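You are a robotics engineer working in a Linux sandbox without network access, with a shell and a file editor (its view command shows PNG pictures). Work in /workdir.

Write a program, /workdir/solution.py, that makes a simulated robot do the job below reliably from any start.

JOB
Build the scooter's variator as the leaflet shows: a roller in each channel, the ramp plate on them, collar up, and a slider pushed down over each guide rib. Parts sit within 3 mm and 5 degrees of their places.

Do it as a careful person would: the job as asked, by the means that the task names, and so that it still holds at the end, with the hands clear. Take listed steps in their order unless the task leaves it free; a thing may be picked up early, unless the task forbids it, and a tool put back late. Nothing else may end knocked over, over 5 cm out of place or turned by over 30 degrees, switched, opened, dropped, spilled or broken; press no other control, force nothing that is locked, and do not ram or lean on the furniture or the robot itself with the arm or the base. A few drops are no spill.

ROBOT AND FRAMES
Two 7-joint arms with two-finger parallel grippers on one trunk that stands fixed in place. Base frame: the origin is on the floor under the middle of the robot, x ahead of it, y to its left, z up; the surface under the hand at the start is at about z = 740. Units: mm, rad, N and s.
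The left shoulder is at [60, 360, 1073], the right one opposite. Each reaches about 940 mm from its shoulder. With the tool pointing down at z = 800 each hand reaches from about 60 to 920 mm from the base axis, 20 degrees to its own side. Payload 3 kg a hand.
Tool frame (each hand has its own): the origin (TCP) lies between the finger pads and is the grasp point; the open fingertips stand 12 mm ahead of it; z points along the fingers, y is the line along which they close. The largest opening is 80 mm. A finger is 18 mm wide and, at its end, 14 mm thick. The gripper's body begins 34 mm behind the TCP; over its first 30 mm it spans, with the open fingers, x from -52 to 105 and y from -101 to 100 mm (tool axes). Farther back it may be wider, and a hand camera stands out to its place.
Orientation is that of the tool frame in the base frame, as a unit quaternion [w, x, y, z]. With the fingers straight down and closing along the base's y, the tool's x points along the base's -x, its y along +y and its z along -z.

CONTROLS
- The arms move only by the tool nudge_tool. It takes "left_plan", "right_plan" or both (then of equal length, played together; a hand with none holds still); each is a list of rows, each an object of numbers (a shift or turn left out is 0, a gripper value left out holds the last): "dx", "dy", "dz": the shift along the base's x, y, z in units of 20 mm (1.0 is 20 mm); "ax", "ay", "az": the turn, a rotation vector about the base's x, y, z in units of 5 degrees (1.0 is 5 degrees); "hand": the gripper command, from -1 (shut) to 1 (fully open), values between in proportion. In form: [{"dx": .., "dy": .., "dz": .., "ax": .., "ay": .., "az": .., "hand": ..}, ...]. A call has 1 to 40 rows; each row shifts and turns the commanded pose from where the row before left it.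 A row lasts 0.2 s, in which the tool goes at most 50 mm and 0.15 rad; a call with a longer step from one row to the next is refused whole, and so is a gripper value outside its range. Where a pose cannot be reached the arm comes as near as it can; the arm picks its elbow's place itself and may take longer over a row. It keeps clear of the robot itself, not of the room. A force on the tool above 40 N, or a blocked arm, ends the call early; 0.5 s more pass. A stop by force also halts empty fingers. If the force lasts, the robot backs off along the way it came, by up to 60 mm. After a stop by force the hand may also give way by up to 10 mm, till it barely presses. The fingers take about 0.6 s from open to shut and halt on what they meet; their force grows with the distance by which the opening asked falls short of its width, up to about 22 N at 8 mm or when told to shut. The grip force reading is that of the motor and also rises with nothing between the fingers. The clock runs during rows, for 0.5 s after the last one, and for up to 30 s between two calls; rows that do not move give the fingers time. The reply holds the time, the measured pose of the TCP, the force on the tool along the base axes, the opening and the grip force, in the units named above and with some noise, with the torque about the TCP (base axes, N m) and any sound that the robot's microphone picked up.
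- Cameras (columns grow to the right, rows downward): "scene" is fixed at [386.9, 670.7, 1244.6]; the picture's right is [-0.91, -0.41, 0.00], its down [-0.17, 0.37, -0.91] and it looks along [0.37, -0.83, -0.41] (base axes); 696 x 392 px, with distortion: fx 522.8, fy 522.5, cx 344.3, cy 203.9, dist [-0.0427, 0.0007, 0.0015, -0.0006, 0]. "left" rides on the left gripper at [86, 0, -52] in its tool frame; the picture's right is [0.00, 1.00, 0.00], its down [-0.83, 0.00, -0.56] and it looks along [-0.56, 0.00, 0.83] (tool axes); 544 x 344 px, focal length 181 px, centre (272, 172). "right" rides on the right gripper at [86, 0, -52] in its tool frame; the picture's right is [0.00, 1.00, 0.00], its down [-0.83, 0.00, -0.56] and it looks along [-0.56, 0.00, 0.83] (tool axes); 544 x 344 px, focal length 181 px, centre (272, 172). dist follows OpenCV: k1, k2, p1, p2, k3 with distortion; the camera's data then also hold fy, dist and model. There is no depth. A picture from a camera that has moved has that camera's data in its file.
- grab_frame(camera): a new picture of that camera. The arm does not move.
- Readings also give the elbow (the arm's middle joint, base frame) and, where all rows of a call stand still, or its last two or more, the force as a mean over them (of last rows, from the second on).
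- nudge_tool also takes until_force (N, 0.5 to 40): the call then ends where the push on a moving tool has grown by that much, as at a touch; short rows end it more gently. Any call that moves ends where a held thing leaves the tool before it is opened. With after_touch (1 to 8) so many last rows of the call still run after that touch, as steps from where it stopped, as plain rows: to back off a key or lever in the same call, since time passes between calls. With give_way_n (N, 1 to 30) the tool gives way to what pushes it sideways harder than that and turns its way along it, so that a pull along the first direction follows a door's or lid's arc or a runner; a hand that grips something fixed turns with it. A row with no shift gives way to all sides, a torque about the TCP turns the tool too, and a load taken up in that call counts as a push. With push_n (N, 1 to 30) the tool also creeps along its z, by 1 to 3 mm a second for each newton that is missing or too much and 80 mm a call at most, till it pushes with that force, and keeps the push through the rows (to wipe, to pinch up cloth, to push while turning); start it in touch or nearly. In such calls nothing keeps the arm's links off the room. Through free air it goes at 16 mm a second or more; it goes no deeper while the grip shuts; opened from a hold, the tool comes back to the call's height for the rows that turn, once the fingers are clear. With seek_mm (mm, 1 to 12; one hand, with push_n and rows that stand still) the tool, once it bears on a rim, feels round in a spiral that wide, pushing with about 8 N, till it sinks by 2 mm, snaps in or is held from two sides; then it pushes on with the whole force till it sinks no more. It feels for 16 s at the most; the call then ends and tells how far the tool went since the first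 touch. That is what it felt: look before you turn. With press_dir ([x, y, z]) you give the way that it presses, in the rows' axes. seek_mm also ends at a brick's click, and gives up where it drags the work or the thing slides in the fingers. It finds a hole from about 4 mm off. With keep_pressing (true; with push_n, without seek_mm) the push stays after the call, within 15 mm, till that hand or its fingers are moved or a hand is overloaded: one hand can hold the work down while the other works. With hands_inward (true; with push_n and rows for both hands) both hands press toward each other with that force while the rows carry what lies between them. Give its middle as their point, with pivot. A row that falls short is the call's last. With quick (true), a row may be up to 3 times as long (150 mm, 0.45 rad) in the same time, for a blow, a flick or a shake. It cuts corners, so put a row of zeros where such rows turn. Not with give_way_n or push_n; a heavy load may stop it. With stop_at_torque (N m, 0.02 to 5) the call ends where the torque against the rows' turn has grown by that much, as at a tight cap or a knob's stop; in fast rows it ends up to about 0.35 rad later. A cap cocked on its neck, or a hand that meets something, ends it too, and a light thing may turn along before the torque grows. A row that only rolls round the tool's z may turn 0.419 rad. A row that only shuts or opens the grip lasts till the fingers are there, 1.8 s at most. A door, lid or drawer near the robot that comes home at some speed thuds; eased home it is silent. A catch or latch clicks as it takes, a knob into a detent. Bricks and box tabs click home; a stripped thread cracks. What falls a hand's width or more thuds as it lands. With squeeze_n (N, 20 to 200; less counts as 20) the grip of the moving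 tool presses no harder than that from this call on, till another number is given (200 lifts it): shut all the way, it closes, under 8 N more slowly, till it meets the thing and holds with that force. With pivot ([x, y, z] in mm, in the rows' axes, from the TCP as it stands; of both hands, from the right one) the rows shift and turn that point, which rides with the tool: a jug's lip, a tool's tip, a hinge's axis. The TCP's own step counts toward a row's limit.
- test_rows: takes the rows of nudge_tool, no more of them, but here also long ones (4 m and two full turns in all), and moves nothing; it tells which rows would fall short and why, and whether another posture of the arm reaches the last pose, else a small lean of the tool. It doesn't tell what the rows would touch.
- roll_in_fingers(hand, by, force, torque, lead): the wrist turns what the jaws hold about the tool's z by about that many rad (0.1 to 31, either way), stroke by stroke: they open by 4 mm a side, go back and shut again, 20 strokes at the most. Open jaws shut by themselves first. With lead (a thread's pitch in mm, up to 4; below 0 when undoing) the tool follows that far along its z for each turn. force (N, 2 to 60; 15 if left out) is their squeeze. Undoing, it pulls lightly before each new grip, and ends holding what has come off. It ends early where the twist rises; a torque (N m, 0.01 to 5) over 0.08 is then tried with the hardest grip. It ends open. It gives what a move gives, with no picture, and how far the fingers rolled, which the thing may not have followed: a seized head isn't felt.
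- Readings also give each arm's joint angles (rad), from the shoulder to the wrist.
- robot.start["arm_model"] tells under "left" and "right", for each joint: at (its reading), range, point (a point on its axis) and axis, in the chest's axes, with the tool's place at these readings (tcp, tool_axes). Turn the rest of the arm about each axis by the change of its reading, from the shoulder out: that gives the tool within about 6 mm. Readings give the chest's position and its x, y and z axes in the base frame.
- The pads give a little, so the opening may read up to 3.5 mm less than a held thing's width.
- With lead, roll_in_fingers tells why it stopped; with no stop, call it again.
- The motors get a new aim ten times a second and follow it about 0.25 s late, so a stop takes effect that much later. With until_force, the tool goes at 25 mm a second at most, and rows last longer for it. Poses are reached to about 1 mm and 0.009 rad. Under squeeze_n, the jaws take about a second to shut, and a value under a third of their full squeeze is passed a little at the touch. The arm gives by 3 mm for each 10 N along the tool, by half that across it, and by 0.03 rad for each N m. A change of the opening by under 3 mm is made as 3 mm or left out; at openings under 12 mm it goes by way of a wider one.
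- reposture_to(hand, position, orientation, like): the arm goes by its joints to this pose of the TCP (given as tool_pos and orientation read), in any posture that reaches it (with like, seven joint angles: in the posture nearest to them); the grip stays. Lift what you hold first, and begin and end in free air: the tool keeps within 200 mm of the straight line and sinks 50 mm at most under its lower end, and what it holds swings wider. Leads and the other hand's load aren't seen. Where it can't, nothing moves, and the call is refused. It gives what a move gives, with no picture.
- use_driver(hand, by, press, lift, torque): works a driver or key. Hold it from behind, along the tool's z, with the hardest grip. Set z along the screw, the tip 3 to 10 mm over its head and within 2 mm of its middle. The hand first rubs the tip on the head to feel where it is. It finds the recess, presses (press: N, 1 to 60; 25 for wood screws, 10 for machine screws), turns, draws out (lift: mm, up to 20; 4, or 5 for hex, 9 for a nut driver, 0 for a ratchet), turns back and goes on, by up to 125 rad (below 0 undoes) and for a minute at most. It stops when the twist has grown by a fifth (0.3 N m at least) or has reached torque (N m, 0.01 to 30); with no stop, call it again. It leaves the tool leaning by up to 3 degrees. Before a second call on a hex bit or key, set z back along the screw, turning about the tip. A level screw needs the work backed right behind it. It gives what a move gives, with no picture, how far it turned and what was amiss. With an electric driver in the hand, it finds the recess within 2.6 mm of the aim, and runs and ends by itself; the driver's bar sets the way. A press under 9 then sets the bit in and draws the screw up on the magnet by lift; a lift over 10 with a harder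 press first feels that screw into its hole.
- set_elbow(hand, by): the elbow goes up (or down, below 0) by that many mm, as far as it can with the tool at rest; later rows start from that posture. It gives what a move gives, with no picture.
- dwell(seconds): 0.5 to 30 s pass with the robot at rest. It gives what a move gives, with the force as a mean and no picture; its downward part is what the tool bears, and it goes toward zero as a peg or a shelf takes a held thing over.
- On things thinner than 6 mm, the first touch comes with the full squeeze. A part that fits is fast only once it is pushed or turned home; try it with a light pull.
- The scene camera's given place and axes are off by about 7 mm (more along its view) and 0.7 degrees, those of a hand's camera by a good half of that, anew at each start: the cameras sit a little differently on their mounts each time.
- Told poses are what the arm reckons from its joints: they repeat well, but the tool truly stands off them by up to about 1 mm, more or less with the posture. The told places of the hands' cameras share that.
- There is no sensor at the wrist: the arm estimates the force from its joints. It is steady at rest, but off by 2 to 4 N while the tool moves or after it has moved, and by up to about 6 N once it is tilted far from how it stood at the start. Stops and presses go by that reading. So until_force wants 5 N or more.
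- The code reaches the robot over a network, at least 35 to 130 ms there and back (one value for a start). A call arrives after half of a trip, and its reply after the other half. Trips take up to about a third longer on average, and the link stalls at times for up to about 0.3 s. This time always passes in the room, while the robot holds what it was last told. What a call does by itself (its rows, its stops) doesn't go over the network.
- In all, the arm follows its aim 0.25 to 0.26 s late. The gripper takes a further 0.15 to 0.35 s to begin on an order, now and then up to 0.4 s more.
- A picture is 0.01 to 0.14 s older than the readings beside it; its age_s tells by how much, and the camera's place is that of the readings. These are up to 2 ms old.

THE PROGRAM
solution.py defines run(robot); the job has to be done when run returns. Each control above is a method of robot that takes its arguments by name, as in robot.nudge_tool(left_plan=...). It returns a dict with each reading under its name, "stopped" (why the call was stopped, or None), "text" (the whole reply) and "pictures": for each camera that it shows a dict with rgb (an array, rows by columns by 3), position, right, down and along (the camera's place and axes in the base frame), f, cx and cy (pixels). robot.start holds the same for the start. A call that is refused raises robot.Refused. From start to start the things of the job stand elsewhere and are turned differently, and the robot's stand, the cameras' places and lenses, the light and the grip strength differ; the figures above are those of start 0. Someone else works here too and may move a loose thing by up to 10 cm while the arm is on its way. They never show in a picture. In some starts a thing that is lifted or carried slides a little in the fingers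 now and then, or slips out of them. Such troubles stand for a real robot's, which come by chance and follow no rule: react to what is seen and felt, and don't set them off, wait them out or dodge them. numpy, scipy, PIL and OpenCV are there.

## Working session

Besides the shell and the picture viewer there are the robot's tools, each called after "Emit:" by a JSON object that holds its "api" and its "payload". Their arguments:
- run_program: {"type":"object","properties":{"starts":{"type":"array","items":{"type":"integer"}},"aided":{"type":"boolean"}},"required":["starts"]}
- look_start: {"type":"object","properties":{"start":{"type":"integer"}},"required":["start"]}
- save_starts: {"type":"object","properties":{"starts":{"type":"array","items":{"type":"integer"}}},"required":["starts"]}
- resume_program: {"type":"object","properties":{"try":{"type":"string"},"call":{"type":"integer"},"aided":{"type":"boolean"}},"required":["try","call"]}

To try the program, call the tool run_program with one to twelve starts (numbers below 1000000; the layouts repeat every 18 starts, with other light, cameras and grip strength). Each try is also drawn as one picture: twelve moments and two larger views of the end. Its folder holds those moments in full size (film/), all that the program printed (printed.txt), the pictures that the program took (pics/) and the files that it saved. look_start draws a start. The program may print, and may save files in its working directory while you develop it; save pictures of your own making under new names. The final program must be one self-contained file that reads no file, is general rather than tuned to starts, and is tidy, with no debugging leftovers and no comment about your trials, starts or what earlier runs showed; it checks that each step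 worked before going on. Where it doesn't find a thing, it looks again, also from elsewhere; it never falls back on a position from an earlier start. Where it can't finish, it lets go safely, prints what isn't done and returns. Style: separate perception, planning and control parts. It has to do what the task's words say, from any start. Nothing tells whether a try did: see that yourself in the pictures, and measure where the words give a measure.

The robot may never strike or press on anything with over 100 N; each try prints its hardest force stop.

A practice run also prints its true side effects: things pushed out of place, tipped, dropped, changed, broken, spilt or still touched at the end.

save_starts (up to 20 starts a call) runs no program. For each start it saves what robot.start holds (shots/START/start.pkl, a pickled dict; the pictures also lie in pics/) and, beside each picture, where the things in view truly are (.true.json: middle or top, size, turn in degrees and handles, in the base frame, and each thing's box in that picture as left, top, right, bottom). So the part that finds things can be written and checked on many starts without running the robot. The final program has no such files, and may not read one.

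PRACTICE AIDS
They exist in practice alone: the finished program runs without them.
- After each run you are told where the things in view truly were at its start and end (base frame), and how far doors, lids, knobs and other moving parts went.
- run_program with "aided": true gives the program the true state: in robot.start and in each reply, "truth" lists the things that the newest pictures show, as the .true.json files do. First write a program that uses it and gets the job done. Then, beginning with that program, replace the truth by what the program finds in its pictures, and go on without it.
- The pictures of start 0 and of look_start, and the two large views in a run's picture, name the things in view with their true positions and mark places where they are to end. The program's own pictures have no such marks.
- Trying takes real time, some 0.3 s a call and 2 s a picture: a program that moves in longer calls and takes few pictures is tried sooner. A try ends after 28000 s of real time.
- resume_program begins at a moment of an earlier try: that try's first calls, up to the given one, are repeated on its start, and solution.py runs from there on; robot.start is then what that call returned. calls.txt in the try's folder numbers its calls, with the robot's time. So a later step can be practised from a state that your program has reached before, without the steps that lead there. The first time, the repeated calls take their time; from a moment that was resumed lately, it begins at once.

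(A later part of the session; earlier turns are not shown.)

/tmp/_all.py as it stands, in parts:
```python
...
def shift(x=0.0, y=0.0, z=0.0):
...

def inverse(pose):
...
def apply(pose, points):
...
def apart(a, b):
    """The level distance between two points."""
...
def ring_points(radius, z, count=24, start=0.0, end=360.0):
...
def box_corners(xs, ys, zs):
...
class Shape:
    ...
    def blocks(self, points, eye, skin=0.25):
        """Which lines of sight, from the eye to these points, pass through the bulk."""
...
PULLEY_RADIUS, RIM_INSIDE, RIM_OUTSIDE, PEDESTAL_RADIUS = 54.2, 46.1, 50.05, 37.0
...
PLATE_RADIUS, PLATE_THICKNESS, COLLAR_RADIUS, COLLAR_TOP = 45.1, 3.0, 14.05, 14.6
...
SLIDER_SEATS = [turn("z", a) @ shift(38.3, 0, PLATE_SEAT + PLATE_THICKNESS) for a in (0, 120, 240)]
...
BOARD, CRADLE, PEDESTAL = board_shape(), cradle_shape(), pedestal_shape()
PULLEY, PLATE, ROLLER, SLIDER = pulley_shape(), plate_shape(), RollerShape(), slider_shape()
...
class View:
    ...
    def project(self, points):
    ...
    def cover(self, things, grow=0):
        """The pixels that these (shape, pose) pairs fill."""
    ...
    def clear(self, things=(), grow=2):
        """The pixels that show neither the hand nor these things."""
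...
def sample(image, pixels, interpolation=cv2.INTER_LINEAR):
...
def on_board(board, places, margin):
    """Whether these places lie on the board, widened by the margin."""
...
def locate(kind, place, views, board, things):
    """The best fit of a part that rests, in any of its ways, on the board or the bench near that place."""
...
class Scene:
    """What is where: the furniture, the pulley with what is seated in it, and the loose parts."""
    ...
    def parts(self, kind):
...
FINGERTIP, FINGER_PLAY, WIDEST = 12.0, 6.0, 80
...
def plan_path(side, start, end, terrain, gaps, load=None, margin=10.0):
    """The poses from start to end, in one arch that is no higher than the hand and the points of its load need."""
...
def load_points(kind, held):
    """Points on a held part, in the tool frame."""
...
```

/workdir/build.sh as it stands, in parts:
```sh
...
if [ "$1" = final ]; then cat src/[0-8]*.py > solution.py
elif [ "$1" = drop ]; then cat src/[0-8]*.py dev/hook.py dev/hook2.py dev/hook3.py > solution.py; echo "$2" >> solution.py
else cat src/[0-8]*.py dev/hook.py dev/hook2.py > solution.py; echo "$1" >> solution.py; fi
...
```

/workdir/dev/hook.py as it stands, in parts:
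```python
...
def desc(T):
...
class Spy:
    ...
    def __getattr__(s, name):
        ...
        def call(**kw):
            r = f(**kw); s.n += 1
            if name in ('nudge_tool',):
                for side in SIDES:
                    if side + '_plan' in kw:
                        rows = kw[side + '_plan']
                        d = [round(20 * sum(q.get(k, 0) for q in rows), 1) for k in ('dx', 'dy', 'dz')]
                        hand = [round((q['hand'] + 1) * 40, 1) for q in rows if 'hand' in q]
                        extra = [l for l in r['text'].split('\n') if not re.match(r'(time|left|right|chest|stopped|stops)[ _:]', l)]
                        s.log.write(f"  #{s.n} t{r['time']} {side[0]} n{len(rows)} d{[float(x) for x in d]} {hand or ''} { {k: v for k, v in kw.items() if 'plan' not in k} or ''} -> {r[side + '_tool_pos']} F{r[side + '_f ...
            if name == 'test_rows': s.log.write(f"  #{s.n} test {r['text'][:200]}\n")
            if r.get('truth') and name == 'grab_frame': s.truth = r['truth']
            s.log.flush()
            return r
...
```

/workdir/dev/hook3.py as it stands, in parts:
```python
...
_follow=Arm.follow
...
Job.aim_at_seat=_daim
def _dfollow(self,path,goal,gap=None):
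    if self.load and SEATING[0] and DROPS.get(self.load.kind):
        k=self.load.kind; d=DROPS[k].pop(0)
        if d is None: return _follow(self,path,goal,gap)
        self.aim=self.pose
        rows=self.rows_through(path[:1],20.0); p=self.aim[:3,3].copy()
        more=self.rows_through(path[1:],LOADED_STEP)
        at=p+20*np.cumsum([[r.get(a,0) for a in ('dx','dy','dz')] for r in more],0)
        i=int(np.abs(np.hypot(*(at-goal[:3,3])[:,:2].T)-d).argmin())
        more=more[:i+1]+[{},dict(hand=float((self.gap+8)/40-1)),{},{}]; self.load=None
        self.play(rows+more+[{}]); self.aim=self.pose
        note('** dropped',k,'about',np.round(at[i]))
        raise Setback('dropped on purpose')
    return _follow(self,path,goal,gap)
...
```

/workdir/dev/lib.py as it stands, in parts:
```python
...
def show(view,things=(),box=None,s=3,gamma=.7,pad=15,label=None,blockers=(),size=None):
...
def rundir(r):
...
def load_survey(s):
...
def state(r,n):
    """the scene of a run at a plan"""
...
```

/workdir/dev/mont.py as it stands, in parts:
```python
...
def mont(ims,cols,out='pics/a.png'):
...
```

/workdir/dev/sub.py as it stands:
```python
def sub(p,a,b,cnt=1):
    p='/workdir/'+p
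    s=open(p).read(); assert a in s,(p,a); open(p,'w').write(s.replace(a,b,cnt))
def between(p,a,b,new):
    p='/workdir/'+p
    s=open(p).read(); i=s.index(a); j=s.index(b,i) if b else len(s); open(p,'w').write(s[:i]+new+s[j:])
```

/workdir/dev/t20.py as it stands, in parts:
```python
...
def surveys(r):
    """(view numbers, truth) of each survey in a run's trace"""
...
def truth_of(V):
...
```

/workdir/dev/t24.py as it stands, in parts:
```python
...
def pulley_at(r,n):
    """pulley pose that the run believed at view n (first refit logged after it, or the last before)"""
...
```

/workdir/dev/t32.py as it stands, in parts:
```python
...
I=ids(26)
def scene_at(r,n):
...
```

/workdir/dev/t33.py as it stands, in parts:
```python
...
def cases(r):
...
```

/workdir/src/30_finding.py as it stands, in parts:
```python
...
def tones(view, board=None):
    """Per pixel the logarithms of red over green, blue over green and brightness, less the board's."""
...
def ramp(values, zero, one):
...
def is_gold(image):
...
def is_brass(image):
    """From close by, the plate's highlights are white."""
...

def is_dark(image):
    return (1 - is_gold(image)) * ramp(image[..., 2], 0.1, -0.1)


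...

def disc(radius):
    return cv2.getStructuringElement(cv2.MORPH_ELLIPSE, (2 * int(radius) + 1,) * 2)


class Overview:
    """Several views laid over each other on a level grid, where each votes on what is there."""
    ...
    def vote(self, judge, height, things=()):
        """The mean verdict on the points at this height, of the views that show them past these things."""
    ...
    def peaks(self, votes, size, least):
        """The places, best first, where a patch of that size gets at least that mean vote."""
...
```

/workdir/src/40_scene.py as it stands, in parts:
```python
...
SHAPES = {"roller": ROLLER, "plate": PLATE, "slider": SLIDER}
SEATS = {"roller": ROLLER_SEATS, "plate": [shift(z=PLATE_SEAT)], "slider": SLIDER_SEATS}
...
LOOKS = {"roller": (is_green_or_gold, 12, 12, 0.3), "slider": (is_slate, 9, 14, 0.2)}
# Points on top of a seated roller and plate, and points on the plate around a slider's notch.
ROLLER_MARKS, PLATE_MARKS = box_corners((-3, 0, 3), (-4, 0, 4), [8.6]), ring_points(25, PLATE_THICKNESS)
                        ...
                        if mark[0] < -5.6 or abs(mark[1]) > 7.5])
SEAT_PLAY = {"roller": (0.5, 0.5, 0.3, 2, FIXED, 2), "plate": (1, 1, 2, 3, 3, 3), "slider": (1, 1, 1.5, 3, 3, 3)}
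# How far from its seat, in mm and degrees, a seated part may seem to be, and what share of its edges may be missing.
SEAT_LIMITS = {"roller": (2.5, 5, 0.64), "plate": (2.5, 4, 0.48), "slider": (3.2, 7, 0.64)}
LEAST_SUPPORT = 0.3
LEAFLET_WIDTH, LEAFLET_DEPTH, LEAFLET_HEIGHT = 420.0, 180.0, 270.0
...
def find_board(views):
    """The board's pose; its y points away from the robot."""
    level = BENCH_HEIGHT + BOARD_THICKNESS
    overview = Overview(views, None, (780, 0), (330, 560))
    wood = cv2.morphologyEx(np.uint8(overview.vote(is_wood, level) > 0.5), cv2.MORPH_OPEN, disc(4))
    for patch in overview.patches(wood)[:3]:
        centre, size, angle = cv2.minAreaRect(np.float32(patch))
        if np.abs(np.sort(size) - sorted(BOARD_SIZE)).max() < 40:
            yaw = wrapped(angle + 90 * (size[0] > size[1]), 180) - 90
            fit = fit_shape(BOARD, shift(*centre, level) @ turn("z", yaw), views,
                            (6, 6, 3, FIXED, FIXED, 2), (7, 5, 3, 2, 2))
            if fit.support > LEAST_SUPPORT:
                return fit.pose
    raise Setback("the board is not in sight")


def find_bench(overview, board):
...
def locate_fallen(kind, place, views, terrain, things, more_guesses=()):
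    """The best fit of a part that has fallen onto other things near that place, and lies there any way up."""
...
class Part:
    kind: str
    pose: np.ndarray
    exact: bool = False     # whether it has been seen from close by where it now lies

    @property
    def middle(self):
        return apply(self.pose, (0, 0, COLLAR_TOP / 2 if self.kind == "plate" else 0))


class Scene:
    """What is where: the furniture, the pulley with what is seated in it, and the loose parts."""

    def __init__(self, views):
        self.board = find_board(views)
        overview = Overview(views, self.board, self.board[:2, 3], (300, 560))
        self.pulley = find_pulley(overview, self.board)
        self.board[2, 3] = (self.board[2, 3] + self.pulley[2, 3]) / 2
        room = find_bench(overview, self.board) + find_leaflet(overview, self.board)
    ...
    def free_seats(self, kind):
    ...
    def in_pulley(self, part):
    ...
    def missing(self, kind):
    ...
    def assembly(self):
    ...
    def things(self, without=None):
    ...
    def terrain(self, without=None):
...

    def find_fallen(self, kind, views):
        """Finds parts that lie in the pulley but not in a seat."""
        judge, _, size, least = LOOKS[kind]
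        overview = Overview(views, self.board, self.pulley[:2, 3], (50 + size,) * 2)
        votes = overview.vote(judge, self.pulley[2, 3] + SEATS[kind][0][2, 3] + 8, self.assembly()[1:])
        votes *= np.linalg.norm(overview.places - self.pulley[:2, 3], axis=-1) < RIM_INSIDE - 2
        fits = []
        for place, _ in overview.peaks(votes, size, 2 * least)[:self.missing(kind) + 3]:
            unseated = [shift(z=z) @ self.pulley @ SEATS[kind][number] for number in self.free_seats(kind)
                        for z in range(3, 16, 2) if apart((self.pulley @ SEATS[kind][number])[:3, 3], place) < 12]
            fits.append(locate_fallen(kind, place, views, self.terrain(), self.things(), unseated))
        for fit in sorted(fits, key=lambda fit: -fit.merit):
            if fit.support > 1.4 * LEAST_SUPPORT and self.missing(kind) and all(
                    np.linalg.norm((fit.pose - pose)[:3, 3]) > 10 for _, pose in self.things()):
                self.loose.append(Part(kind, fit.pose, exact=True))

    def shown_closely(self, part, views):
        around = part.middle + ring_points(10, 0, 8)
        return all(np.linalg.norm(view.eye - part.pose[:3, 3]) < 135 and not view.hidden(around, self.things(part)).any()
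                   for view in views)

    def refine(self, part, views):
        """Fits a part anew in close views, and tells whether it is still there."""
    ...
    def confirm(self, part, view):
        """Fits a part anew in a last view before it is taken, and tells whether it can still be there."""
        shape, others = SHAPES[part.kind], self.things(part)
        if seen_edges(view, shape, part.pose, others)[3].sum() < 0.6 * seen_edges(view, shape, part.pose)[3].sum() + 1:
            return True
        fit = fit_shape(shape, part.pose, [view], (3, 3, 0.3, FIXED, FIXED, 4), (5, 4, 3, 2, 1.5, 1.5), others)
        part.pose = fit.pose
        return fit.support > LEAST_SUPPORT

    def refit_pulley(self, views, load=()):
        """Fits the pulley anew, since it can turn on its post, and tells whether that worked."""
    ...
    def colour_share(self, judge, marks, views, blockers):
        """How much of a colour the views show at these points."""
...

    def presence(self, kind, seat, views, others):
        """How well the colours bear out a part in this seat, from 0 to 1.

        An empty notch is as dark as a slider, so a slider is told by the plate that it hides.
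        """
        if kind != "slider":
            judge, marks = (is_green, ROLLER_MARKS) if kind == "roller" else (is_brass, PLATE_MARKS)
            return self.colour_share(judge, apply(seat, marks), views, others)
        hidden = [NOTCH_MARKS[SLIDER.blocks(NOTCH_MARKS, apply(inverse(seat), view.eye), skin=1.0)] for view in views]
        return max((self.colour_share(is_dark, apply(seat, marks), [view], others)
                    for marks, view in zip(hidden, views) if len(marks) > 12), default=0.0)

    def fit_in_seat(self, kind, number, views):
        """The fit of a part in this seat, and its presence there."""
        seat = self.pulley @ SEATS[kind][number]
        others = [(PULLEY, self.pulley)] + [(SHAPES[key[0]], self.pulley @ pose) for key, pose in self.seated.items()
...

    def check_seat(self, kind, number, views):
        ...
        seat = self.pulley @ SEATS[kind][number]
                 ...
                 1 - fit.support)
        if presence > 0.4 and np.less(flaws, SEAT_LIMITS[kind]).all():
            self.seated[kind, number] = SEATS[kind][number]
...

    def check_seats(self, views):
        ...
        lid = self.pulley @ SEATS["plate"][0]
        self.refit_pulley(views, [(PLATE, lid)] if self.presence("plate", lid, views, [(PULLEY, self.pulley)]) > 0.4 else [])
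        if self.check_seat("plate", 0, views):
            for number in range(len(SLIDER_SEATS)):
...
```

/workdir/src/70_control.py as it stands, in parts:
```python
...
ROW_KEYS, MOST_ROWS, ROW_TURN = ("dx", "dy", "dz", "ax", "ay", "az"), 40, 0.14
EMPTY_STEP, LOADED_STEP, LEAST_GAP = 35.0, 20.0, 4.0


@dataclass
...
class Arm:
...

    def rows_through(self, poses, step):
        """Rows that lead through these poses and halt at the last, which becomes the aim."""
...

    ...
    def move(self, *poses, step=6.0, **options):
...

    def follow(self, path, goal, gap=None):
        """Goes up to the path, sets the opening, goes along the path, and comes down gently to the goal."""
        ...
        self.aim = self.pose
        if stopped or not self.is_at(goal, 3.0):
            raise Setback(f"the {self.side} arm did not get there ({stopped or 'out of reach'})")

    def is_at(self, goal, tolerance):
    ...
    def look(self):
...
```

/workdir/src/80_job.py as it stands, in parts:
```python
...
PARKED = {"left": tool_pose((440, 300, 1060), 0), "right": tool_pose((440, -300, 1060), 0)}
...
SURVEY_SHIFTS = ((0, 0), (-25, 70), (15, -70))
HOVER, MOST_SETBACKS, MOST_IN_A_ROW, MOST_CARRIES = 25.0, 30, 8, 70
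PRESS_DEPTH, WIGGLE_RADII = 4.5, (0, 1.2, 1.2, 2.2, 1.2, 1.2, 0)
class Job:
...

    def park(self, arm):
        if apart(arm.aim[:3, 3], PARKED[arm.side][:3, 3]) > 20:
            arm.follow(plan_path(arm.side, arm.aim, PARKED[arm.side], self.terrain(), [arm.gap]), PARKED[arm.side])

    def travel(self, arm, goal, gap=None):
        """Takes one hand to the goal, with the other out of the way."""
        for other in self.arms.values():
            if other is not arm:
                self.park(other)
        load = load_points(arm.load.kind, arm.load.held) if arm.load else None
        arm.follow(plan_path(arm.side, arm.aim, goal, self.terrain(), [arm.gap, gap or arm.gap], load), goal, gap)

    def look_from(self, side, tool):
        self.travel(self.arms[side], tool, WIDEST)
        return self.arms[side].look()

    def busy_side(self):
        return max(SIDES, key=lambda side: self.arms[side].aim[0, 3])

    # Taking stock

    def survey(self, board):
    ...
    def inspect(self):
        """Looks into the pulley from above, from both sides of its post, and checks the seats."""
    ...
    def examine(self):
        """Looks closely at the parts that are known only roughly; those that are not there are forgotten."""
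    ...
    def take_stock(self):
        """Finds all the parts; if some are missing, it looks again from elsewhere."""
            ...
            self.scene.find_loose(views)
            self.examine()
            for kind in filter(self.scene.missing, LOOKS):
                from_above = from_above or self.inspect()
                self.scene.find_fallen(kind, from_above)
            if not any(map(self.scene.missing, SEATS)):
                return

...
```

```bash
cd /workdir/dev && cat > e.py <<'E'
from sub import *
# posture
sub('src/70_control.py','''EMPTY_STEP, LOADED_STEP, LEAST_GAP = 35.0, 20.0, 4.0
''','''EMPTY_STEP, LOADED_STEP, LEAST_GAP = 35.0, 20.0, 4.0
EASY_POSTURE = [0.0, -0.5, 0.0, 2.6, 0.0, 1.05, 0.0]
''')
sub('src/70_control.py','''    def rows_through(self, poses, step):''','''    @property
    def winding(self):
        """How far the upper arm has rolled from its easy posture, in rad; this can grow from move to move."""
        return abs(self.readings[f"{self.side}_joint angles"][2])

    def unwind(self):
        with contextlib.suppress(self.robot.Refused):
            self.readings = self.robot.reposture_to(hand=self.side, position=self.readings[f"{self.side}_tool_pos"],
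                                                    orientation=self.readings[f"{self.side}_orientation"],
                                                    like=EASY_POSTURE)
        self.aim = self.pose

    def rows_through(self, poses, step):''')
sub('src/70_control.py','def follow(self, path, goal, gap=None):','def follow(self, path, goal, gap=None, tolerance=3.0):')
sub('src/70_control.py','if stopped or not self.is_at(goal, 3.0):','if stopped or not self.is_at(goal, tolerance):')
between('src/80_job.py','    def park(self, arm):','    def busy_side','''    def park(self, arm):
        goal = PARKED[arm.side]
        if apart(arm.aim[:3, 3], goal[:3, 3]) > ROUGHLY:
            arm.follow(plan_path(arm.side, arm.aim, goal, self.terrain(), [arm.gap]), goal, tolerance=ROUGHLY)
        if arm.winding > 0.5:
            arm.unwind()

    def travel(self, arm, goal, gap=None, **options):
        """Takes one hand to the goal, with the other out of the way."""
        for other in self.arms.values():
            if other is not arm or (arm.winding > 1.2 and not arm.load):
                self.park(other)
        load = load_points(arm.load.kind, arm.load.held) if arm.load else None
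        path = plan_path(arm.side, arm.aim, goal, self.terrain(), [arm.gap, gap or arm.gap], load)
        arm.follow(path, goal, gap, **options)

    def look_from(self, side, tool):
        self.travel(self.arms[side], tool, WIDEST, tolerance=ROUGHLY)
        return self.arms[side].look()

''')
sub('src/80_job.py','HOVER, MOST_SETBACKS, MOST_IN_A_ROW, MOST_CARRIES = 25.0, 30, 8, 70','HOVER, ROUGHLY = 25.0, 20.0\nMOST_SETBACKS, MOST_IN_A_ROW, MOST_CARRIES = 30, 8, 70')
sub('src/80_job.py','''            self.examine()
            if scene.in_pulley(leg.part) or not scene.free_seats(kind):
                self.inspect()
''','''            self.examine()
            if leg.seat is None and scene.missing(kind):
                self.take_stock()
            elif scene.in_pulley(leg.part) or not scene.free_seats(kind):
                self.inspect()
''')
sub('dev/hook3.py','def _dfollow(self,path,goal,gap=None):','def _dfollow(self,path,goal,gap=None,**k):')
sub('dev/hook3.py','k=self.load.kind; d=DROPS[k].pop(0)','k=self.load.kind; d=DROPS[k].pop(0)')
sub('dev/hook3.py','''    return _follow(self,path,goal,gap)
Arm''','''    return _follow(self,path,goal,gap,**k)
Arm''')
sub('dev/hook.py',''' {r[side + '_finger_force']} {(r''',''' {r[side + '_finger_force']} j3 {r[side + '_joint angles'][2]:.1f} {(r''')
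sub('dev/hook.py','''            if name == 'test_rows':''','''            if name == 'reposture_to': s.log.write(f"** reposture #{s.n} {kw['hand']} {r[kw['hand'] + '_joint angles']} {r['stopped']}\\n")
            if name == 'test_rows':''')

# slider presence at any pose
between('src/40_scene.py','# Points on top of a seated roller and plate,','SEAT_PLAY','''# Points on top of a seated roller and plate, and points all over the plate's face.
ROLLER_MARKS, PLATE_MARKS = box_corners((-3, 0, 3), (-4, 0, 4), [8.6]), ring_points(25, PLATE_THICKNESS)
FACE_MARKS = np.vstack([ring_points(radius, PLATE_THICKNESS + 0.7, int(2 * radius), angle + notch, angle + 120 - notch)
                        for radius in np.arange(15.5, 43) for angle in (0, 120, 240)
                        for notch in [np.degrees(np.arcsin(7.5 / radius)) * (radius > 32.7)]])
''')
between('src/40_scene.py','    def presence(self, kind, seat, views, others):','    def fit_in_seat','''    def presence(self, kind, pose, views, others):
        """How well the colours bear out a part at this pose in the pulley, from 0 to 1.

        An empty notch is as dark as a slider, so a slider is told by the plate that it hides.
        """
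        if kind != "slider":
            judge, marks = (is_green, ROLLER_MARKS) if kind == "roller" else (is_brass, PLATE_MARKS)
            return self.colour_share(judge, apply(pose, marks), views, others)
        face, back = apply(self.pulley @ SEATS["plate"][0], FACE_MARKS), inverse(pose)
        hidden = [face[SLIDER.blocks(apply(back, face), apply(back, view.eye), skin=1.0)] for view in views]
        return max((self.colour_share(is_not_brass, marks, [view], others)
                    for marks, view in zip(hidden, views) if len(marks) > 6), default=0.0)

''')
sub('src/30_finding.py','''def is_dark(image):
    return (1 - is_gold(image)) * ramp(image[..., 2], 0.1, -0.1)
''','''def is_not_brass(image):
    return 1 - is_brass(image)
''')
between('src/40_scene.py','    def find_fallen(self, kind, views):','    def shown_closely','''    def find_fallen(self, kind, views):
        """Finds parts that lie in the pulley but not in a seat: rollers before the plate is in, sliders after."""
        if (kind == "slider") != (("plate", 0) in self.seated):
            return
        judge, size = is_green_or_gold if kind == "roller" else is_not_brass, LOOKS[kind][2]
        overview = Overview(views, self.board, self.pulley[:2, 3], (50 + size,) * 2)
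        votes = overview.vote(judge, self.pulley[2, 3] + SEATS[kind][0][2, 3] + 8,
                              [thing for thing in self.assembly() if thing[0] is SHAPES[kind]])
        votes *= np.linalg.norm(overview.places - self.pulley[:2, 3], axis=-1) < RIM_INSIDE - 2
        fits = []
        for place, _ in overview.peaks(votes, size, 0.55)[:self.missing(kind) + 3]:
            unseated = [shift(z=z) @ self.pulley @ SEATS[kind][number] for number in self.free_seats(kind)
                        for z in range(3, 16, 2) if apart((self.pulley @ SEATS[kind][number])[:3, 3], place) < 12]
            fits.append(locate_fallen(kind, place, views, self.terrain(), self.things(), unseated))
        for fit in sorted(fits, key=lambda fit: -fit.merit):
            borne_out = (fit.support > 1.4 * LEAST_SUPPORT if kind == "roller" else
                         fit.support > LEAST_SUPPORT and self.presence(kind, fit.pose, views, self.things()) > 0.7)
            if borne_out and self.missing(kind) and all(
                    np.linalg.norm((fit.pose - pose)[:3, 3]) > 10 for _, pose in self.things()):
                self.loose.append(Part(kind, fit.pose, exact=True))

''')
sub('src/40_scene.py','''        part.pose = fit.pose
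        return fit.support > LEAST_SUPPORT

    def refit_pulley''','''        if fit.support > LEAST_SUPPORT:
            part.pose = fit.pose
        return fit.support > LEAST_SUPPORT or stands_out(view, shape, part.pose)

    def refit_pulley''')
sub('src/30_finding.py','''def disc(radius):''','''def stands_out(view, shape, pose):
    """Whether the pixels that this thing would fill differ from those around it, as they do even in deep shade."""
    image, inside = tones(view), view.cover([(shape, pose)]) & view.clear()
    around = view.cover([(shape, pose)], 7) & view.clear([(shape, pose)])
    return not (inside.any() and around.any()) or np.linalg.norm(
        np.median(image[inside], 0) - np.median(image[around], 0)) > 0.3


def disc(radius):''')
E
python e.py && cat > t34.py <<'E'
from t32 import *
import t33,t25
for r in ('26','22_23','22_29'):
    for n,kind,T,sup in t33.cases(r):
        v=lv(r,n); out=[]
        for d in (0,24,-24):
            P=shift(*(d*v.tool[:3,1]))@T; shape=SHAPES[kind]
            image, inside = tones(v), v.cover([(shape, P)]) & v.clear()
            around = v.cover([(shape, P)], 7) & v.clear([(shape, P)])
            out.append(round(float(np.linalg.norm(np.median(image[inside], 0) - np.median(image[around], 0))),2))
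        if sup<0.62: print(r,n,kind,sup,out)
res=[]
for r in ('21_3','22_23','22_28','22_29','22_34','26'):
    sc=scene_at(r,100)
    for ns,k,col in t25.cases(r):
        sc.pulley=pulley_at(r,ns[-1]); sc.seated={('plate',0):SEATS['plate'][0]}; V=[lv(r,n) for n in ns]
        fit,p=sc.fit_in_seat('slider',k,V); res.append((round(float(p),2),round(fit.support,2),r,ns[-1],k))
print([x for x in sorted(res) if x[0]>0.1 and x[0]<0.97], len(res))
E
timeout 560 python -u t34.py
```

```text
26 152 slider 0.25 [0.81, 0.15, 0.08]
26 190 slider 0.43 [0.96, 0.65, 0.45]
26 219 slider 0.19 [0.9, 0.19, 0.1]
26 262 slider 0.21 [0.94, 0.18, 0.09]
26 301 slider 0.26 [0.9, 0.24, 0.04]
26 340 slider 0.3 [0.96, 0.18, 0.03]
26 378 slider 0.29 [0.85, 0.13, 0.04]
26 416 slider 0.32 [0.9, 0.12, 0.02]
26 622 slider 0.27 [1.69, 0.05, 0.1]
26 755 slider 0.6 [0.51, 0.04, 0.03]
22_23 404 slider 0.39 [0.08, 0.42, 0.22]
22_23 478 slider 0.6 [1.77, 0.09, 0.02]
22_29 188 roller 0.59 [0.9, 0.01, 0.1]
22_29 217 plate 0.51 [0.67, 0.54, 0.66]
22_29 269 slider 0.58 [1.07, 0.06, 0.03]
22_29 298 slider 0.41 [0.93, 0.08, 0.03]
22_29 346 slider 0.18 [0.81, 0.29, 0.05]
22_29 384 slider 0.5 [1.52, 0.23, 0.04]
22_29 403 slider 0.37 [0.41, 0.01, 0.01]
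22_29 424 slider 0.53 [0.82, 0.11, 0.02]
22_29 479 slider 0.16 [1.02, 0.22, 0.02]
[(0.11, np.float64(0.29), '22_34', 226, 2), (0.11, np.float64(0.33), '22_23', 228, 2), (0.11, np.float64(0.69), '22_29', 444, 0), (0.14, np.float64(0.29), '22_29', 239, 2), (0.14, np.float64(0.3), '26', 41, 2), (0.15, np.float64(0.68), '22_29', 558, 0), (0.18, np.float64(0.33), '21_3', 331, 0), (0.21, np.float64(0.32), '22_23', 228, 0), (0.23, np.float64(0.34), '22_23', 321, 0), (0.24, np.float64(0.39), '22_23', 381, 2), (0.28, np.float64(0.44), '26', 598, 1), (0.29, np.float64(0.28), '26', 130, 1), (0.3, np.float64(0.4), '22_23', 283, 2), (0.3, np.float64(0.45), '26', 695, 1), (0.31, np.float64(0.83), '22_28', 320, 0), (0.35, np.float64(0.43), '26', 635, 1), (0.37, np.float64(0.44), '26', 537, 1), (0.37, np.float64(0.8), '22_28', 256, 2), (0.38, np.float64(0.36), '26', 41, 1), (0.4, np.float64(0.27), '26', 76, 1), (0.4, np.float64(0.36), '22_23', 374, 2), (0.41, np.float64(0.29), '26', 455, 1), (0.5, np.float64(0.46), '22_23', 415, 2), (0.56, np.float64(0.76), '21_3', 403, 0), (0.6, np.float64(0.39), '22_23', 321, 2), (0.61, np.float64(0.94), '22_34', 347, 2), (0.78, np.float64(0.53), '22_23', 248, 1), (0.84, np.float64(0.8), '22_23', 276, 1), (0.85, np.float64(0.81), '22_23', 321, 1), (0.85, np.float64(0.92), '22_23', 497, 2), (0.88, np.float64(0.73), '22_23', 374, 1), (0.88, np.float64(0.79), '21_3', 383, 2), (0.88, np.float64(0.79), '22_23', 283, 1), (0.88, np.float64(0.79), '22_23', 381, 1), (0.88, np.float64(0.82), '22_23', 415, 1), (0.89, np.float64(0.46), '21_3', 355, 1), (0.89, np.float64(0.79), '22_34', 246, 1), (0.9, np.float64(0.39), '26', 103, 2), (0.9, np.float64(0.78), '22_23', 503, 1), (0.91, np.float64(0.67), '22_29', 259, 2), (0.92, np.float64(0.35), '26', 130, 2), (0.92,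 np.float64(0.74), '22_34', 353, 1), (0.93, np.float64(0.4), '26', 76, 2), (0.93, np.float64(0.75), '22_34', 270, 0), (0.94, np.float64(0.7), '22_23', 269, 0), (0.95, np.float64(0.69), '22_23', 367, 0), (0.96, np.float64(0.55), '22_29', 286, 1), (0.96, np.float64(0.59), '22_29', 564, 1), (0.96, np.float64(0.61), '22_29', 354, 1), (0.96, np.float64(0.62), '22_29', 310, 1), (0.96, np.float64(0.72), '26', 789, 1)] 152
```

```bash
cd /workdir/dev && cat > t35.py <<'E'
from t32 import *
_p=Scene.presence
def pres(s,k,p,v,o):
    r=_p(s,k,p,v,o); print('     ',desc(p),'%.2f'%r); return r
Scene.presence=pres
for n in (41,76,103,130,160,428,455,789):
    V=[lv(26,I[I.index(n)-1]),lv(26,n)]; sc=scene_at(26,n)
    if n==789: sc.seated['slider',1]=SLIDER_SEATS[1]
    print(n,[t['centre'] for t in V[1].truth if 'slider' in t['name'] and t['centre'][2]>800])
    sc.find_fallen('slider',V); print('  ->',[desc(p.pose) for p in sc.loose],flush=True)
E
timeout 560 python -u t35.py
```

```text
41 []
      ([730.86, 1.29, 813.85], [179.8, -16.5, 0.2]) 0.36
      ([787.51, 34.62, 810.84], [59.8, -3.6, 1.9]) 0.26
      ([788.02, -30.71, 813.62], [-58.0, 9.9, 4.2]) 0.15
  -> []
76 [[788.0, -33.0, 817.0]]
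      ([787.69, -31.68, 818.12], [-66.5, -3.4, -3.6]) 0.65
      ([732.01, 1.09, 816.88], [178.5, -3.2, -8.7]) 0.37
      ([787.42, 34.73, 811.1], [59.6, -3.6, 2.5]) 0.26
  -> []
103 [[788.0, -33.0, 817.0]]
      ([787.75, -31.94, 818.38], [-66.1, -0.4, -3.5]) 0.68
      ([731.76, 0.05, 816.6], [-179.0, -4.6, 6.0]) 0.04
      ([789.97, 33.17, 811.03], [61.2, -5.7, -2.7]) 0.02
  -> []
130 [[788.0, -33.0, 817.0]]
      ([787.74, -31.65, 818.08], [-65.4, -2.6, -1.7]) 0.64
      ([731.22, 1.08, 814.58], [-179.3, -2.3, 3.4]) 0.28
      ([787.35, 34.57, 811.2], [59.4, -4.4, 2.1]) 0.19
  -> []
160 [[788.0, -33.0, 817.0]]
      ([788.31, -31.83, 818.64], [-65.3, -2.5, 0.1]) 0.76
      ([787.25, 35.19, 829.47], [150.0, 3.7, -97.5]) 0.01
      ([730.92, -0.81, 812.74], [179.7, -12.5, 6.9]) 0.00
  -> [([788.31, -31.83, 818.64], [-65.3, -2.5, 0.1])]
428 [[753.0, -20.0, 816.0]]
      ([752.93, -19.87, 815.76], [35.7, -88.7, 137.7]) 1.00
      ([788.06, 31.43, 831.62], [-119.8, 7.6, 93.6]) 0.00
      ([787.03, -35.14, 812.39], [-60.4, -3.9, -1.9]) 0.04
      ([732.85, 0.8, 817.48], [176.2, 0.6, -8.6]) 0.00
  -> [([752.93, -19.87, 815.76], [35.7, -88.7, 137.7])]
455 [[753.0, -20.0, 816.0]]
      ([752.99, -19.38, 816.31], [130.3, -89.0, 43.6]) 1.00
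      ([732.04, 0.81, 817.43], [-179.5, -2.0, 11.3]) 0.42
      ([782.68, -27.66, 826.95], [-151.0, 2.1, 95.8]) 0.28
      ([784.14, 35.21, 827.22], [-120.1, 5.2, 87.4]) 0.19
  -> [([752.99, -19.38, 816.31], [130.3, -89.0, 43.6])]
789 [[732.0, 0.0, 810.0], [754.0, -20.0, 816.0]]
      ([753.81, -19.85, 815.71], [18.8, -87.7, 154.5]) 1.00
      ([788.15, 36.4, 830.5], [149.7, 2.8, 85.7]) 0.00
      ([787.45, -31.75, 830.82], [120.0, 6.9, -95.0]) 0.00
  -> [([753.81, -19.85, 815.71], [18.8, -87.7, 154.5])]
```

```bash
cd /workdir/dev && cat > t36.py <<'E'
from t32 import *
import t25
C=[]
for r in ('21_3','22_23','22_28','22_29','22_34','26'):
    sc=scene_at(r,100)
    for ns,k,col in t25.cases(r):
        P=pulley_at(r,ns[-1]); V=[lv(r,n) for n in ns]
        C.append((r,ns,k,col,P@SLIDER_SEATS[k],P,V,sc))
for n,T in ((76,([787.69, -31.68, 818.12], [-66.5, -3.4, -3.6])),(103,([787.75, -31.94, 818.38], [-66.1, -0.4, -3.5])),(130,([787.74, -31.65, 818.08], [-65.4, -2.6, -1.7])),(428,([752.93, -19.87, 815.76], [35.7, -88.7, 137.7])),(455,([732.04, 0.81, 817.43], [-179.5, -2.0, 11.3])),(41,([730.86, 1.29, 813.85], [179.8, -16.5, 0.2]))):
    M=shift(*T[0]); M[:3,:3]=Rotation.from_euler('ZYX',T[1],degrees=True).as_matrix()
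    ns=[I[I.index(n)-1],n]; C.append(('F',ns,0,float(n in (76,103,130,428)),M,pulley_at(26,n),[lv(26,m) for m in ns],sc))
for r,ns,k,col,pose,P,V,sc in C:
    face,back=apply(P@SEATS['plate'][0],FACE_MARKS),inverse(pose); others=[(PULLEY,P),(PLATE,P@SEATS['plate'][0])]
    row=[]
    for v in V:
        m=face[SLIDER.blocks(apply(back,face),apply(back,v.eye),skin=1.0)]
        if len(m): m=m[~v.hidden(m,others)]
        if not len(m): row.append(None); continue
        px=sample(tones(v,sc.board),v.project(m)[None])[0]
        row.append((len(m),round(float(is_not_brass(px).mean()),2),round(float(((1-is_gold(px))*ramp(px[:,2],0.15,-0.05)).mean()),2)))
    best=max([x[1] for x in row if x and x[0]>6],default=0)
    if 0.25<best<0.85 or r=='F' or (best>0.5)!=(col>0.4): print(r,ns,k,col,row)
E
timeout 560 python -u t36.py
```

```text
21_3 [328, 331] 0 0.6 [(21, 0.0, 0.0), (17, 0.18, 0.11)]
21_3 [328, 331] 2 0.58 [(18, 0.04, 0.04), (16, 0.0, 0.0)]
21_3 [355] 1 0.18 [(183, 0.89, 0.89)]
21_3 [358, 361] 0 0.45 [(18, 0.02, 0.01), (16, 0.0, 0.0)]
21_3 [358, 361] 2 0.6 [(16, 0.0, 0.0), (17, 0.0, 0.0)]
21_3 [403] 0 0.84 [(16, 0.56, 0.56)]
22_23 [225, 228] 0 0.42 [(15, 0.0, 0.0), (17, 0.21, 0.0)]
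22_23 [225, 228] 2 0.44 [(22, 0.11, 0.0), (15, 0.0, 0.0)]
22_23 [248] 1 0.69 [(20, 0.78, 0.78)]
22_23 [269] 0 0.24 [(92, 0.94, 0.94)]
22_23 [273, 276] 1 0.81 [(24, 0.84, 0.84), (24, 0.83, 0.83)]
22_23 [273, 276] 2 0.5 [(16, 0.0, 0.0), (17, 0.09, 0.0)]
22_23 [280, 283] 2 0.52 [(16, 0.0, 0.0), (17, 0.3, 0.0)]
22_23 [318, 321] 0 0.54 [(17, 0.23, 0.0), (20, 0.0, 0.0)]
22_23 [318, 321] 2 0.37 [(16, 0.0, 0.0), (17, 0.6, 0.02)]
22_23 [367] 0 0.33 [(96, 0.95, 0.95)]
22_23 [371, 374] 2 0.55 [(16, 0.0, 0.0), (17, 0.4, 0.04)]
22_23 [378, 381] 2 0.54 [(16, 0.0, 0.0), (17, 0.24, 0.0)]
22_23 [412, 415] 2 0.61 [(16, 0.0, 0.0), (17, 0.5, 0.01)]
22_28 [230, 233] 0 0.6 [(15, 0.0, 0.0), (17, 0.0, 0.0)]
22_28 [230, 233] 2 0.46 [(25, 0.02, 0.01), (15, 0.02, 0.0)]
22_28 [256] 2 1.0 [(16, 0.37, 0.37)]
22_28 [320] 0 1.0 [(16, 0.31, 0.31)]
22_29 [236, 239] 2 0.56 [(17, 0.14, 0.14), (16, 0.0, 0.0)]
22_29 [259] 2 0.29 [(97, 0.91, 0.91)]
22_29 [286] 1 0.34 [(97, 0.96, 0.96)]
22_29 [444] 0 0.64 [(16, 0.11, 0.11)]
22_29 [558] 0 0.82 [(16, 0.15, 0.15)]
22_34 [223, 226] 0 0.6 [(21, 0.0, 0.0), (17, 0.0, 0.0)]
22_34 [223, 226] 2 0.52 [(17, 0.0, 0.0), (16, 0.11, 0.03)]
22_34 [347] 2 1.0 [(16, 0.61, 0.61)]
26 [37, 41] 1 0.0 [(30, 0.06, 0.0), (24, 0.38, 0.01)]
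26 [73, 76] 1 0.0 [(30, 0.06, 0.0), (24, 0.4, 0.02)]
26 [127, 130] 1 0.0 [(30, 0.02, 0.0), (24, 0.29, 0.0)]
26 [451, 455] 1 0.0 [(30, 0.06, 0.0), (24, 0.41, 0.02)]
26 [534, 537] 1 0.0 [(30, 0.06, 0.0), (24, 0.37, 0.02)]
26 [594, 598] 1 0.0 [(30, 0.05, 0.0), (24, 0.28, 0.01)]
26 [631, 635] 1 0.0 [(30, 0.09, 0.0), (24, 0.35, 0.01)]
26 [691, 695] 1 0.0 [(30, 0.07, 0.0), (24, 0.3, 0.01)]
F [73, 76] 0 1.0 [(18, 0.65, 0.65), (63, 0.65, 0.65)]
F [99, 103] 0 1.0 [(63, 0.68, 0.68), (19, 0.66, 0.66)]
F [127, 130] 0 1.0 [(20, 0.62, 0.62), (60, 0.64, 0.63)]
F [425, 428] 0 1.0 [(215, 1.0, 1.0), (252, 0.95, 0.95)]
F [451, 455] 0 0.0 [(36, 0.06, 0.0), (54, 0.42, 0.01)]
F [37, 41] 0 0.0 [(39, 0.25, 0.1), (49, 0.36, 0.0)]
```

```bash
cd /workdir/dev && cat > e.py <<'E'
from sub import *
sub('src/30_finding.py','''def is_not_brass(image):
    return 1 - is_brass(image)
''','''def is_dark(image):
    return (1 - is_gold(image)) * ramp(image[..., 2], 0.15, -0.05)
''')
sub('src/40_scene.py','is_not_brass','is_dark',5)
sub('src/40_scene.py','self.things()) > 0.7)','self.things()) > LEAST_PRESENCE)')
sub('src/40_scene.py','if presence > 0.4 and','if presence > LEAST_PRESENCE and')
sub('src/40_scene.py','''        self.refit_pulley(views, [(PLATE, lid)] if self.presence("plate", lid, views, [(PULLEY, self.pulley)]) > 0.4 else [])
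''','''        covered = self.presence("plate", lid, views, [(PULLEY, self.pulley)]) > LEAST_PRESENCE
        self.refit_pulley(views, [(PLATE, lid)] if covered else [])
''')
sub('src/40_scene.py','LEAST_SUPPORT = 0.3','LEAST_SUPPORT, LEAST_PRESENCE = 0.3, 0.4')
E
python e.py; timeout 560 python -u t35.py | grep -v "^      "; cat t22.py t20.py
```

```text
41 []
  -> []
76 [[788.0, -33.0, 817.0]]
  -> [([787.69, -31.68, 818.12], [-66.5, -3.4, -3.6])]
103 [[788.0, -33.0, 817.0]]
  -> [([787.75, -31.94, 818.38], [-66.1, -0.4, -3.5])]
130 [[788.0, -33.0, 817.0]]
  -> [([787.74, -31.65, 818.08], [-65.4, -2.6, -1.7])]
160 [[788.0, -33.0, 817.0]]
  -> [([788.31, -31.83, 818.64], [-65.3, -2.5, 0.1])]
428 [[753.0, -20.0, 816.0]]
  -> [([752.93, -19.87, 815.76], [35.7, -88.7, 137.7])]
455 [[753.0, -20.0, 816.0]]
  -> [([753.0, -19.37, 816.31], [135.9, -89.0, 38.0])]
789 [[732.0, 0.0, 810.0], [754.0, -20.0, 816.0]]
  -> [([753.81, -19.85, 815.71], [18.8, -87.7, 154.5])]
from t20 import *
import time
for s in map(int,sys.argv[1:]):
    V,C,truth,yp=load_survey(s)
    sc=Scene(V); t=time.time(); sc.find_loose(V)
    errs=[]
    for tt in truth:
        k=[k for k in SEATS if k in tt['name']]
        if not k or 'variator' in tt['name']: continue
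        d=min([apart(p.pose[:3,3],tt['centre']) for p in sc.parts(k[-1] if 'slider' in k else k[0])] or [99])
        errs.append(round(d,1))
    print(s,len(sc.loose),errs,'%.0fs'%(time.time()-t),flush=True)
from lib import *
import re
def surveys(r):
    """(view numbers, truth) of each survey in a run's trace"""
    L=open(rundir(r)+'/trace.txt').read().split('\n'); looks=[]; out=[]
    for l in L:
        m=re.match(r'  #(\d+) look',l)
        if m: looks.append(int(m.group(1)))
        if l.startswith('find_loose'): out.append(looks[-6:])
    return out
def truth_of(V):
    T={}
    for v in V:
        for t in v.truth:
            if 'centre' in t: T.setdefault((t['name'],tuple(np.round(np.array(t['centre'])/3))),t)
    return list(T.values())
if __name__=='__main__':
    sc=state(20,79)
    for S in surveys(20)[1:17]:
        V=[lv(20,n) for n in S]
        T=[t for t in truth_of(V) if 'roller' in t['name'] and t['centre'][2]<790]
        ov=Overview(V,sc.board,sc.board[:2,3],(300,560)); level=sc.board[2,3]
        beside=sc.open_places*(np.linalg.norm(ov.places-sc.pulley[:2,3],axis=-1)>PEDESTAL_R) if 0 else sc.open_places*(np.linalg.norm(ov.places-sc.pulley[:2,3],axis=-1)>38)
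        screens=[(PULLEY,sc.pulley),(PLATE,sc.parts('plate')[0].pose)]
        print(S[0],[t['centre'] for t in T])
        for name,j,h in (('g12',is_green,12),('g8',is_green,8)):
            votes=np.maximum(ov.vote(j,level+h,screens)*on_board(sc.board,ov.places,6),ov.vote(j,level+h-14,screens+[(BOARD,sc.board)]))
            print('   ',name,[(np.round(p).astype(int).tolist(),round(m,2),'' if any(apart(p,t['centre'])<6 for t in T) else 'X') for p,m in ov.peaks(votes*beside,12,0.08)[:9]],flush=True)
```

```bash
cd /workdir/dev && cat > t37.py <<'E'
from t20 import *
import time
def cands(sc,V,truth,kinds=('slider','roller')):
    ov=Overview(V,sc.board,sc.board[:2,3],(300,560)); level=sc.board[2,3]
    beside=sc.open_places*(np.linalg.norm(ov.places-sc.pulley[:2,3],axis=-1)>PEDESTAL_RADIUS+3)
    screens=sc.assembly()+[(PLATE,p.pose) for p in sc.parts('plate')]
    for kind in kinds:
        judge,h,size,least=LOOKS[kind]
        votes=np.maximum(ov.vote(judge,level+h,screens)*on_board(sc.board,ov.places,6),ov.vote(judge,level+h-14,screens+[(BOARD,sc.board)]))
        real,ph=[],[]
        for p,m in ov.peaks(votes*beside,size,least)[:9 if kind=='roller' else 6]:
            isreal=any(apart(p,t['centre'])<8 for t in truth if kind in t['name'] and 'centre' in t)
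            f=locate(kind,p,V,sc.board,screens) if kind=='slider' or not isreal else None
            (real if isreal else ph).append((round(m,2),round(float(f.support),2) if f else None)+(() if isreal else (p.round().astype(int).tolist(),)))
        print('   ',kind,'real',real if kind=='slider' else min(real,default=None),'phantom',ph,flush=True)
if __name__=='__main__':
  for s in map(int,sys.argv[1:]):
    V,C,truth,yp=load_survey(s); sc=Scene(V)
    p=[t for t in truth if 'plate' in t['name']][0]
    sc.loose=[Part('plate',shift(*p['centre'][:2],764))]
    print(s); cands(sc,V,truth)
E
(timeout 560 python -u t37.py 0 1 2 3 4 5 6 7 8 > /tmp/o1 &  timeout 560 python -u t37.py 9 10 11 12 13 14 15 16 17 > /tmp/o2; wait); cat /tmp/o1 /tmp/o2
```

```text
0
    slider real [(0.49, 0.69), (0.47, 0.72), (0.43, 0.69)] phantom []
    roller real (0.81, None) phantom [(0.52, 0.33, [783, -252]), (0.42, 0.32, [783, -180])]
1
    slider real [(0.55, 0.52), (0.52, 0.72), (0.43, 0.52)] phantom []
    roller real (0.8, None) phantom [(0.54, 0.33, [783, -201]), (0.46, 0.38, [844, -165]), (0.39, 0.27, [783, -129])]
2
    slider real [(0.51, 0.68), (0.44, 0.6)] phantom [(0.49, 0.63, [793, -329])]
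    roller real (0.85, None) phantom [(0.63, 0.35, [844, -215]), (0.54, 0.33, [783, -251]), (0.45, 0.33, [784, -179])]
3
    slider real [(0.47, 0.61), (0.46, 0.74), (0.43, 0.67)] phantom []
    roller real (0.85, None) phantom [(0.49, 0.22, [783, -251]), (0.39, 0.29, [783, -179]), (0.38, 0.35, [844, -215])]
4
    slider real [(0.54, 0.7), (0.45, 0.69), (0.42, 0.71)] phantom []
    roller real (0.78, None) phantom [(0.57, 0.28, [783, -152]), (0.33, 0.31, [784, -79])]
5
    slider real [(0.77, 0.5), (0.48, 0.78), (0.47, 0.68)] phantom []
    roller real (0.84, None) phantom [(0.5, 0.2, [784, -151]), (0.5, 0.28, [845, -115]), (0.43, 0.26, [784, -79])]
6
    slider real [(0.57, 0.66), (0.52, 0.5), (0.39, 0.45)] phantom []
    roller real (0.83, None) phantom [(0.62, 0.32, [844, -215]), (0.61, 0.29, [784, -251]), (0.37, 0.3, [784, -179])]
7
    slider real [(0.86, 0.5), (0.48, 0.54), (0.47, 0.59)] phantom []
    roller real (0.85, None) phantom [(0.6, 0.29, [845, -216]), (0.58, 0.28, [783, -252]), (0.42, 0.25, [783, -180])]
8
    slider real [(0.79, 0.53), (0.56, 0.54), (0.51, 0.62)] phantom []
    roller real (0.86, None) phantom [(0.54, 0.43, [844, -314]), (0.49, 0.27, [784, -278]), (0.44, 0.24, [784, -350])]
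9
    slider real [(0.49, 0.68), (0.48, 0.67), (0.44, 0.77)] phantom []
    roller real (0.82, None) phantom [(0.57, 0.31, [784, -202]), (0.5, 0.28, [784, -128]), (0.47, 0.25, [844, -164])]
10
    slider real [(0.5, 0.43), (0.48, 0.69), (0.48, 0.34)] phantom [(0.22, 0.3, [903, -26])]
    roller real (0.8, None) phantom [(0.58, 0.37, [846, -165]), (0.48, 0.27, [783, -201]), (0.35, 0.25, [782, -128])]
11
    slider real [(0.46, 0.71), (0.4, 0.71), (0.36, 0.74)] phantom []
    roller real (0.84, None) phantom [(0.51, 0.28, [784, -250]), (0.45, 0.26, [784, -178]), (0.36, 0.36, [844, -214])]
12
    slider real [(0.51, 0.67), (0.45, 0.73), (0.44, 0.7)] phantom []
    roller real (0.84, None) phantom [(0.55, 0.36, [844, -214]), (0.52, 0.3, [783, -250]), (0.42, 0.31, [783, -178])]
13
    slider real [(0.88, 0.75), (0.46, 0.79), (0.37, 0.72)] phantom []
    roller real (0.86, None) phantom [(0.97, 0.46, [1036, -446]), (0.63, 0.3, [844, -266]), (0.58, 0.45, [1021, -440])]
14
    slider real [(0.61, 0.73), (0.55, 0.71), (0.5, 0.72)] phantom []
    roller real (0.83, None) phantom [(0.46, 0.33, [783, -200]), (0.31, 0.33, [845, -164])]
15
    slider real [(0.53, 0.77), (0.51, 0.7), (0.45, 0.79)] phantom [(0.22, 0.29, [664, 177])]
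    roller real (0.78, None) phantom [(0.56, 0.4, [783, -351]), (0.49, 0.42, [844, -314]), (0.35, 0.41, [1042, -366])]
16
    slider real [(0.6, 0.69), (0.45, 0.68), (0.42, 0.66)] phantom []
    roller real (0.85, None) phantom [(0.58, 0.32, [845, -114]), (0.55, 0.29, [784, -150]), (0.43, 0.2, [784, -79])]
17
    slider real [(0.85, 0.55), (0.55, 0.51), (0.45, 0.59)] phantom []
    roller real (0.78, None) phantom [(0.54, 0.21, [783, -250]), (0.37, 0.27, [783, -178]), (0.36, 0.46, [1043, -363])]
```

```bash
cd /workdir/dev && cat > t38.py <<'E'
from t20 import *
ims=[]
for s,p in ((13,(1036,-446,750)),(15,(1042,-366,750)),(17,(1043,-363,750)),(10,(903,-26,760))):
    V=load_survey(s)[0]; p=np.array(p,float)
    v=min([v for v in V if v.inside(v.project(p))],key=lambda v:np.linalg.norm(v.eye-p))
    im=show(v,[],[0,0,544,344],1.15,label=s); cv2.circle(im,tuple((v.project(p)*1.15).astype(int)),9,(0,0,255),1); ims.append(im)
mont(ims,2,'/tmp/a.png')
E
python t38.py
```

```text
(no output)
```

View /tmp/a.png

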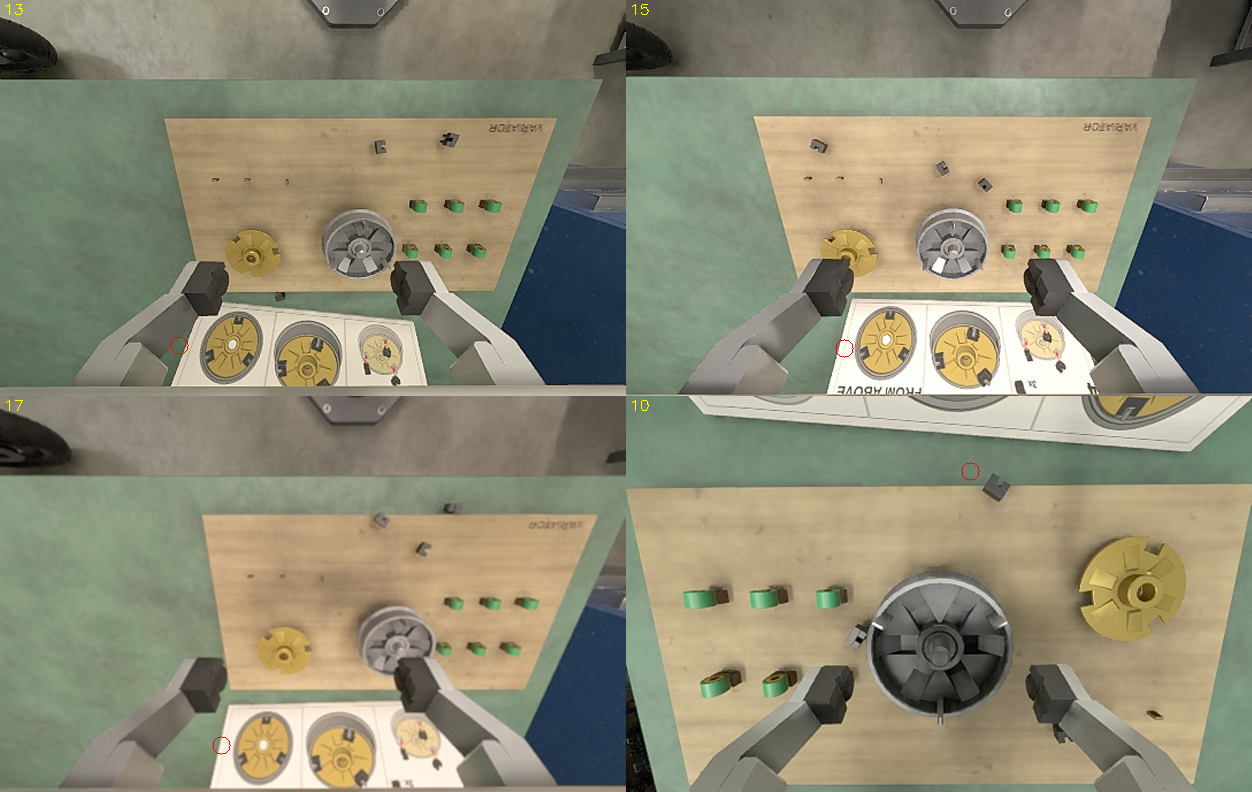

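```bash
cd /workdir/dev && cat > t39.py <<'E'
from t37 import *
for r in ('22_29','22_23','24_28','21_3'):
    st=sorted(glob.glob(rundir(r)+'/state_*'))[-1]; sc=state(r,int(st[-7:-4])); sc.loose=[]
    for S in surveys(r)[1:3]:
        V=[lv(r,n) for n in S]; print(r,S[0])
        T=truth_of(V)
        sc.loose=[Part('plate',shift(*t['centre'][:2],t['centre'][2]-7)) for t in T if 'plate' in t['name']][:1]
        cands(sc,V,T,('roller',))
E
timeout 560 python -u t39.py
```

```text
22_29 313
    roller real None phantom []
22_29 357
    roller real None phantom []
22_23 286
    roller real None phantom []
22_23 324
    roller real None phantom []
24_28 85
    roller real None phantom [(0.64, 0.49, [844, -155])]
24_28 130
    roller real None phantom [(0.65, 0.38, [761, -164]), (0.44, 0.32, [823, -128])]
```

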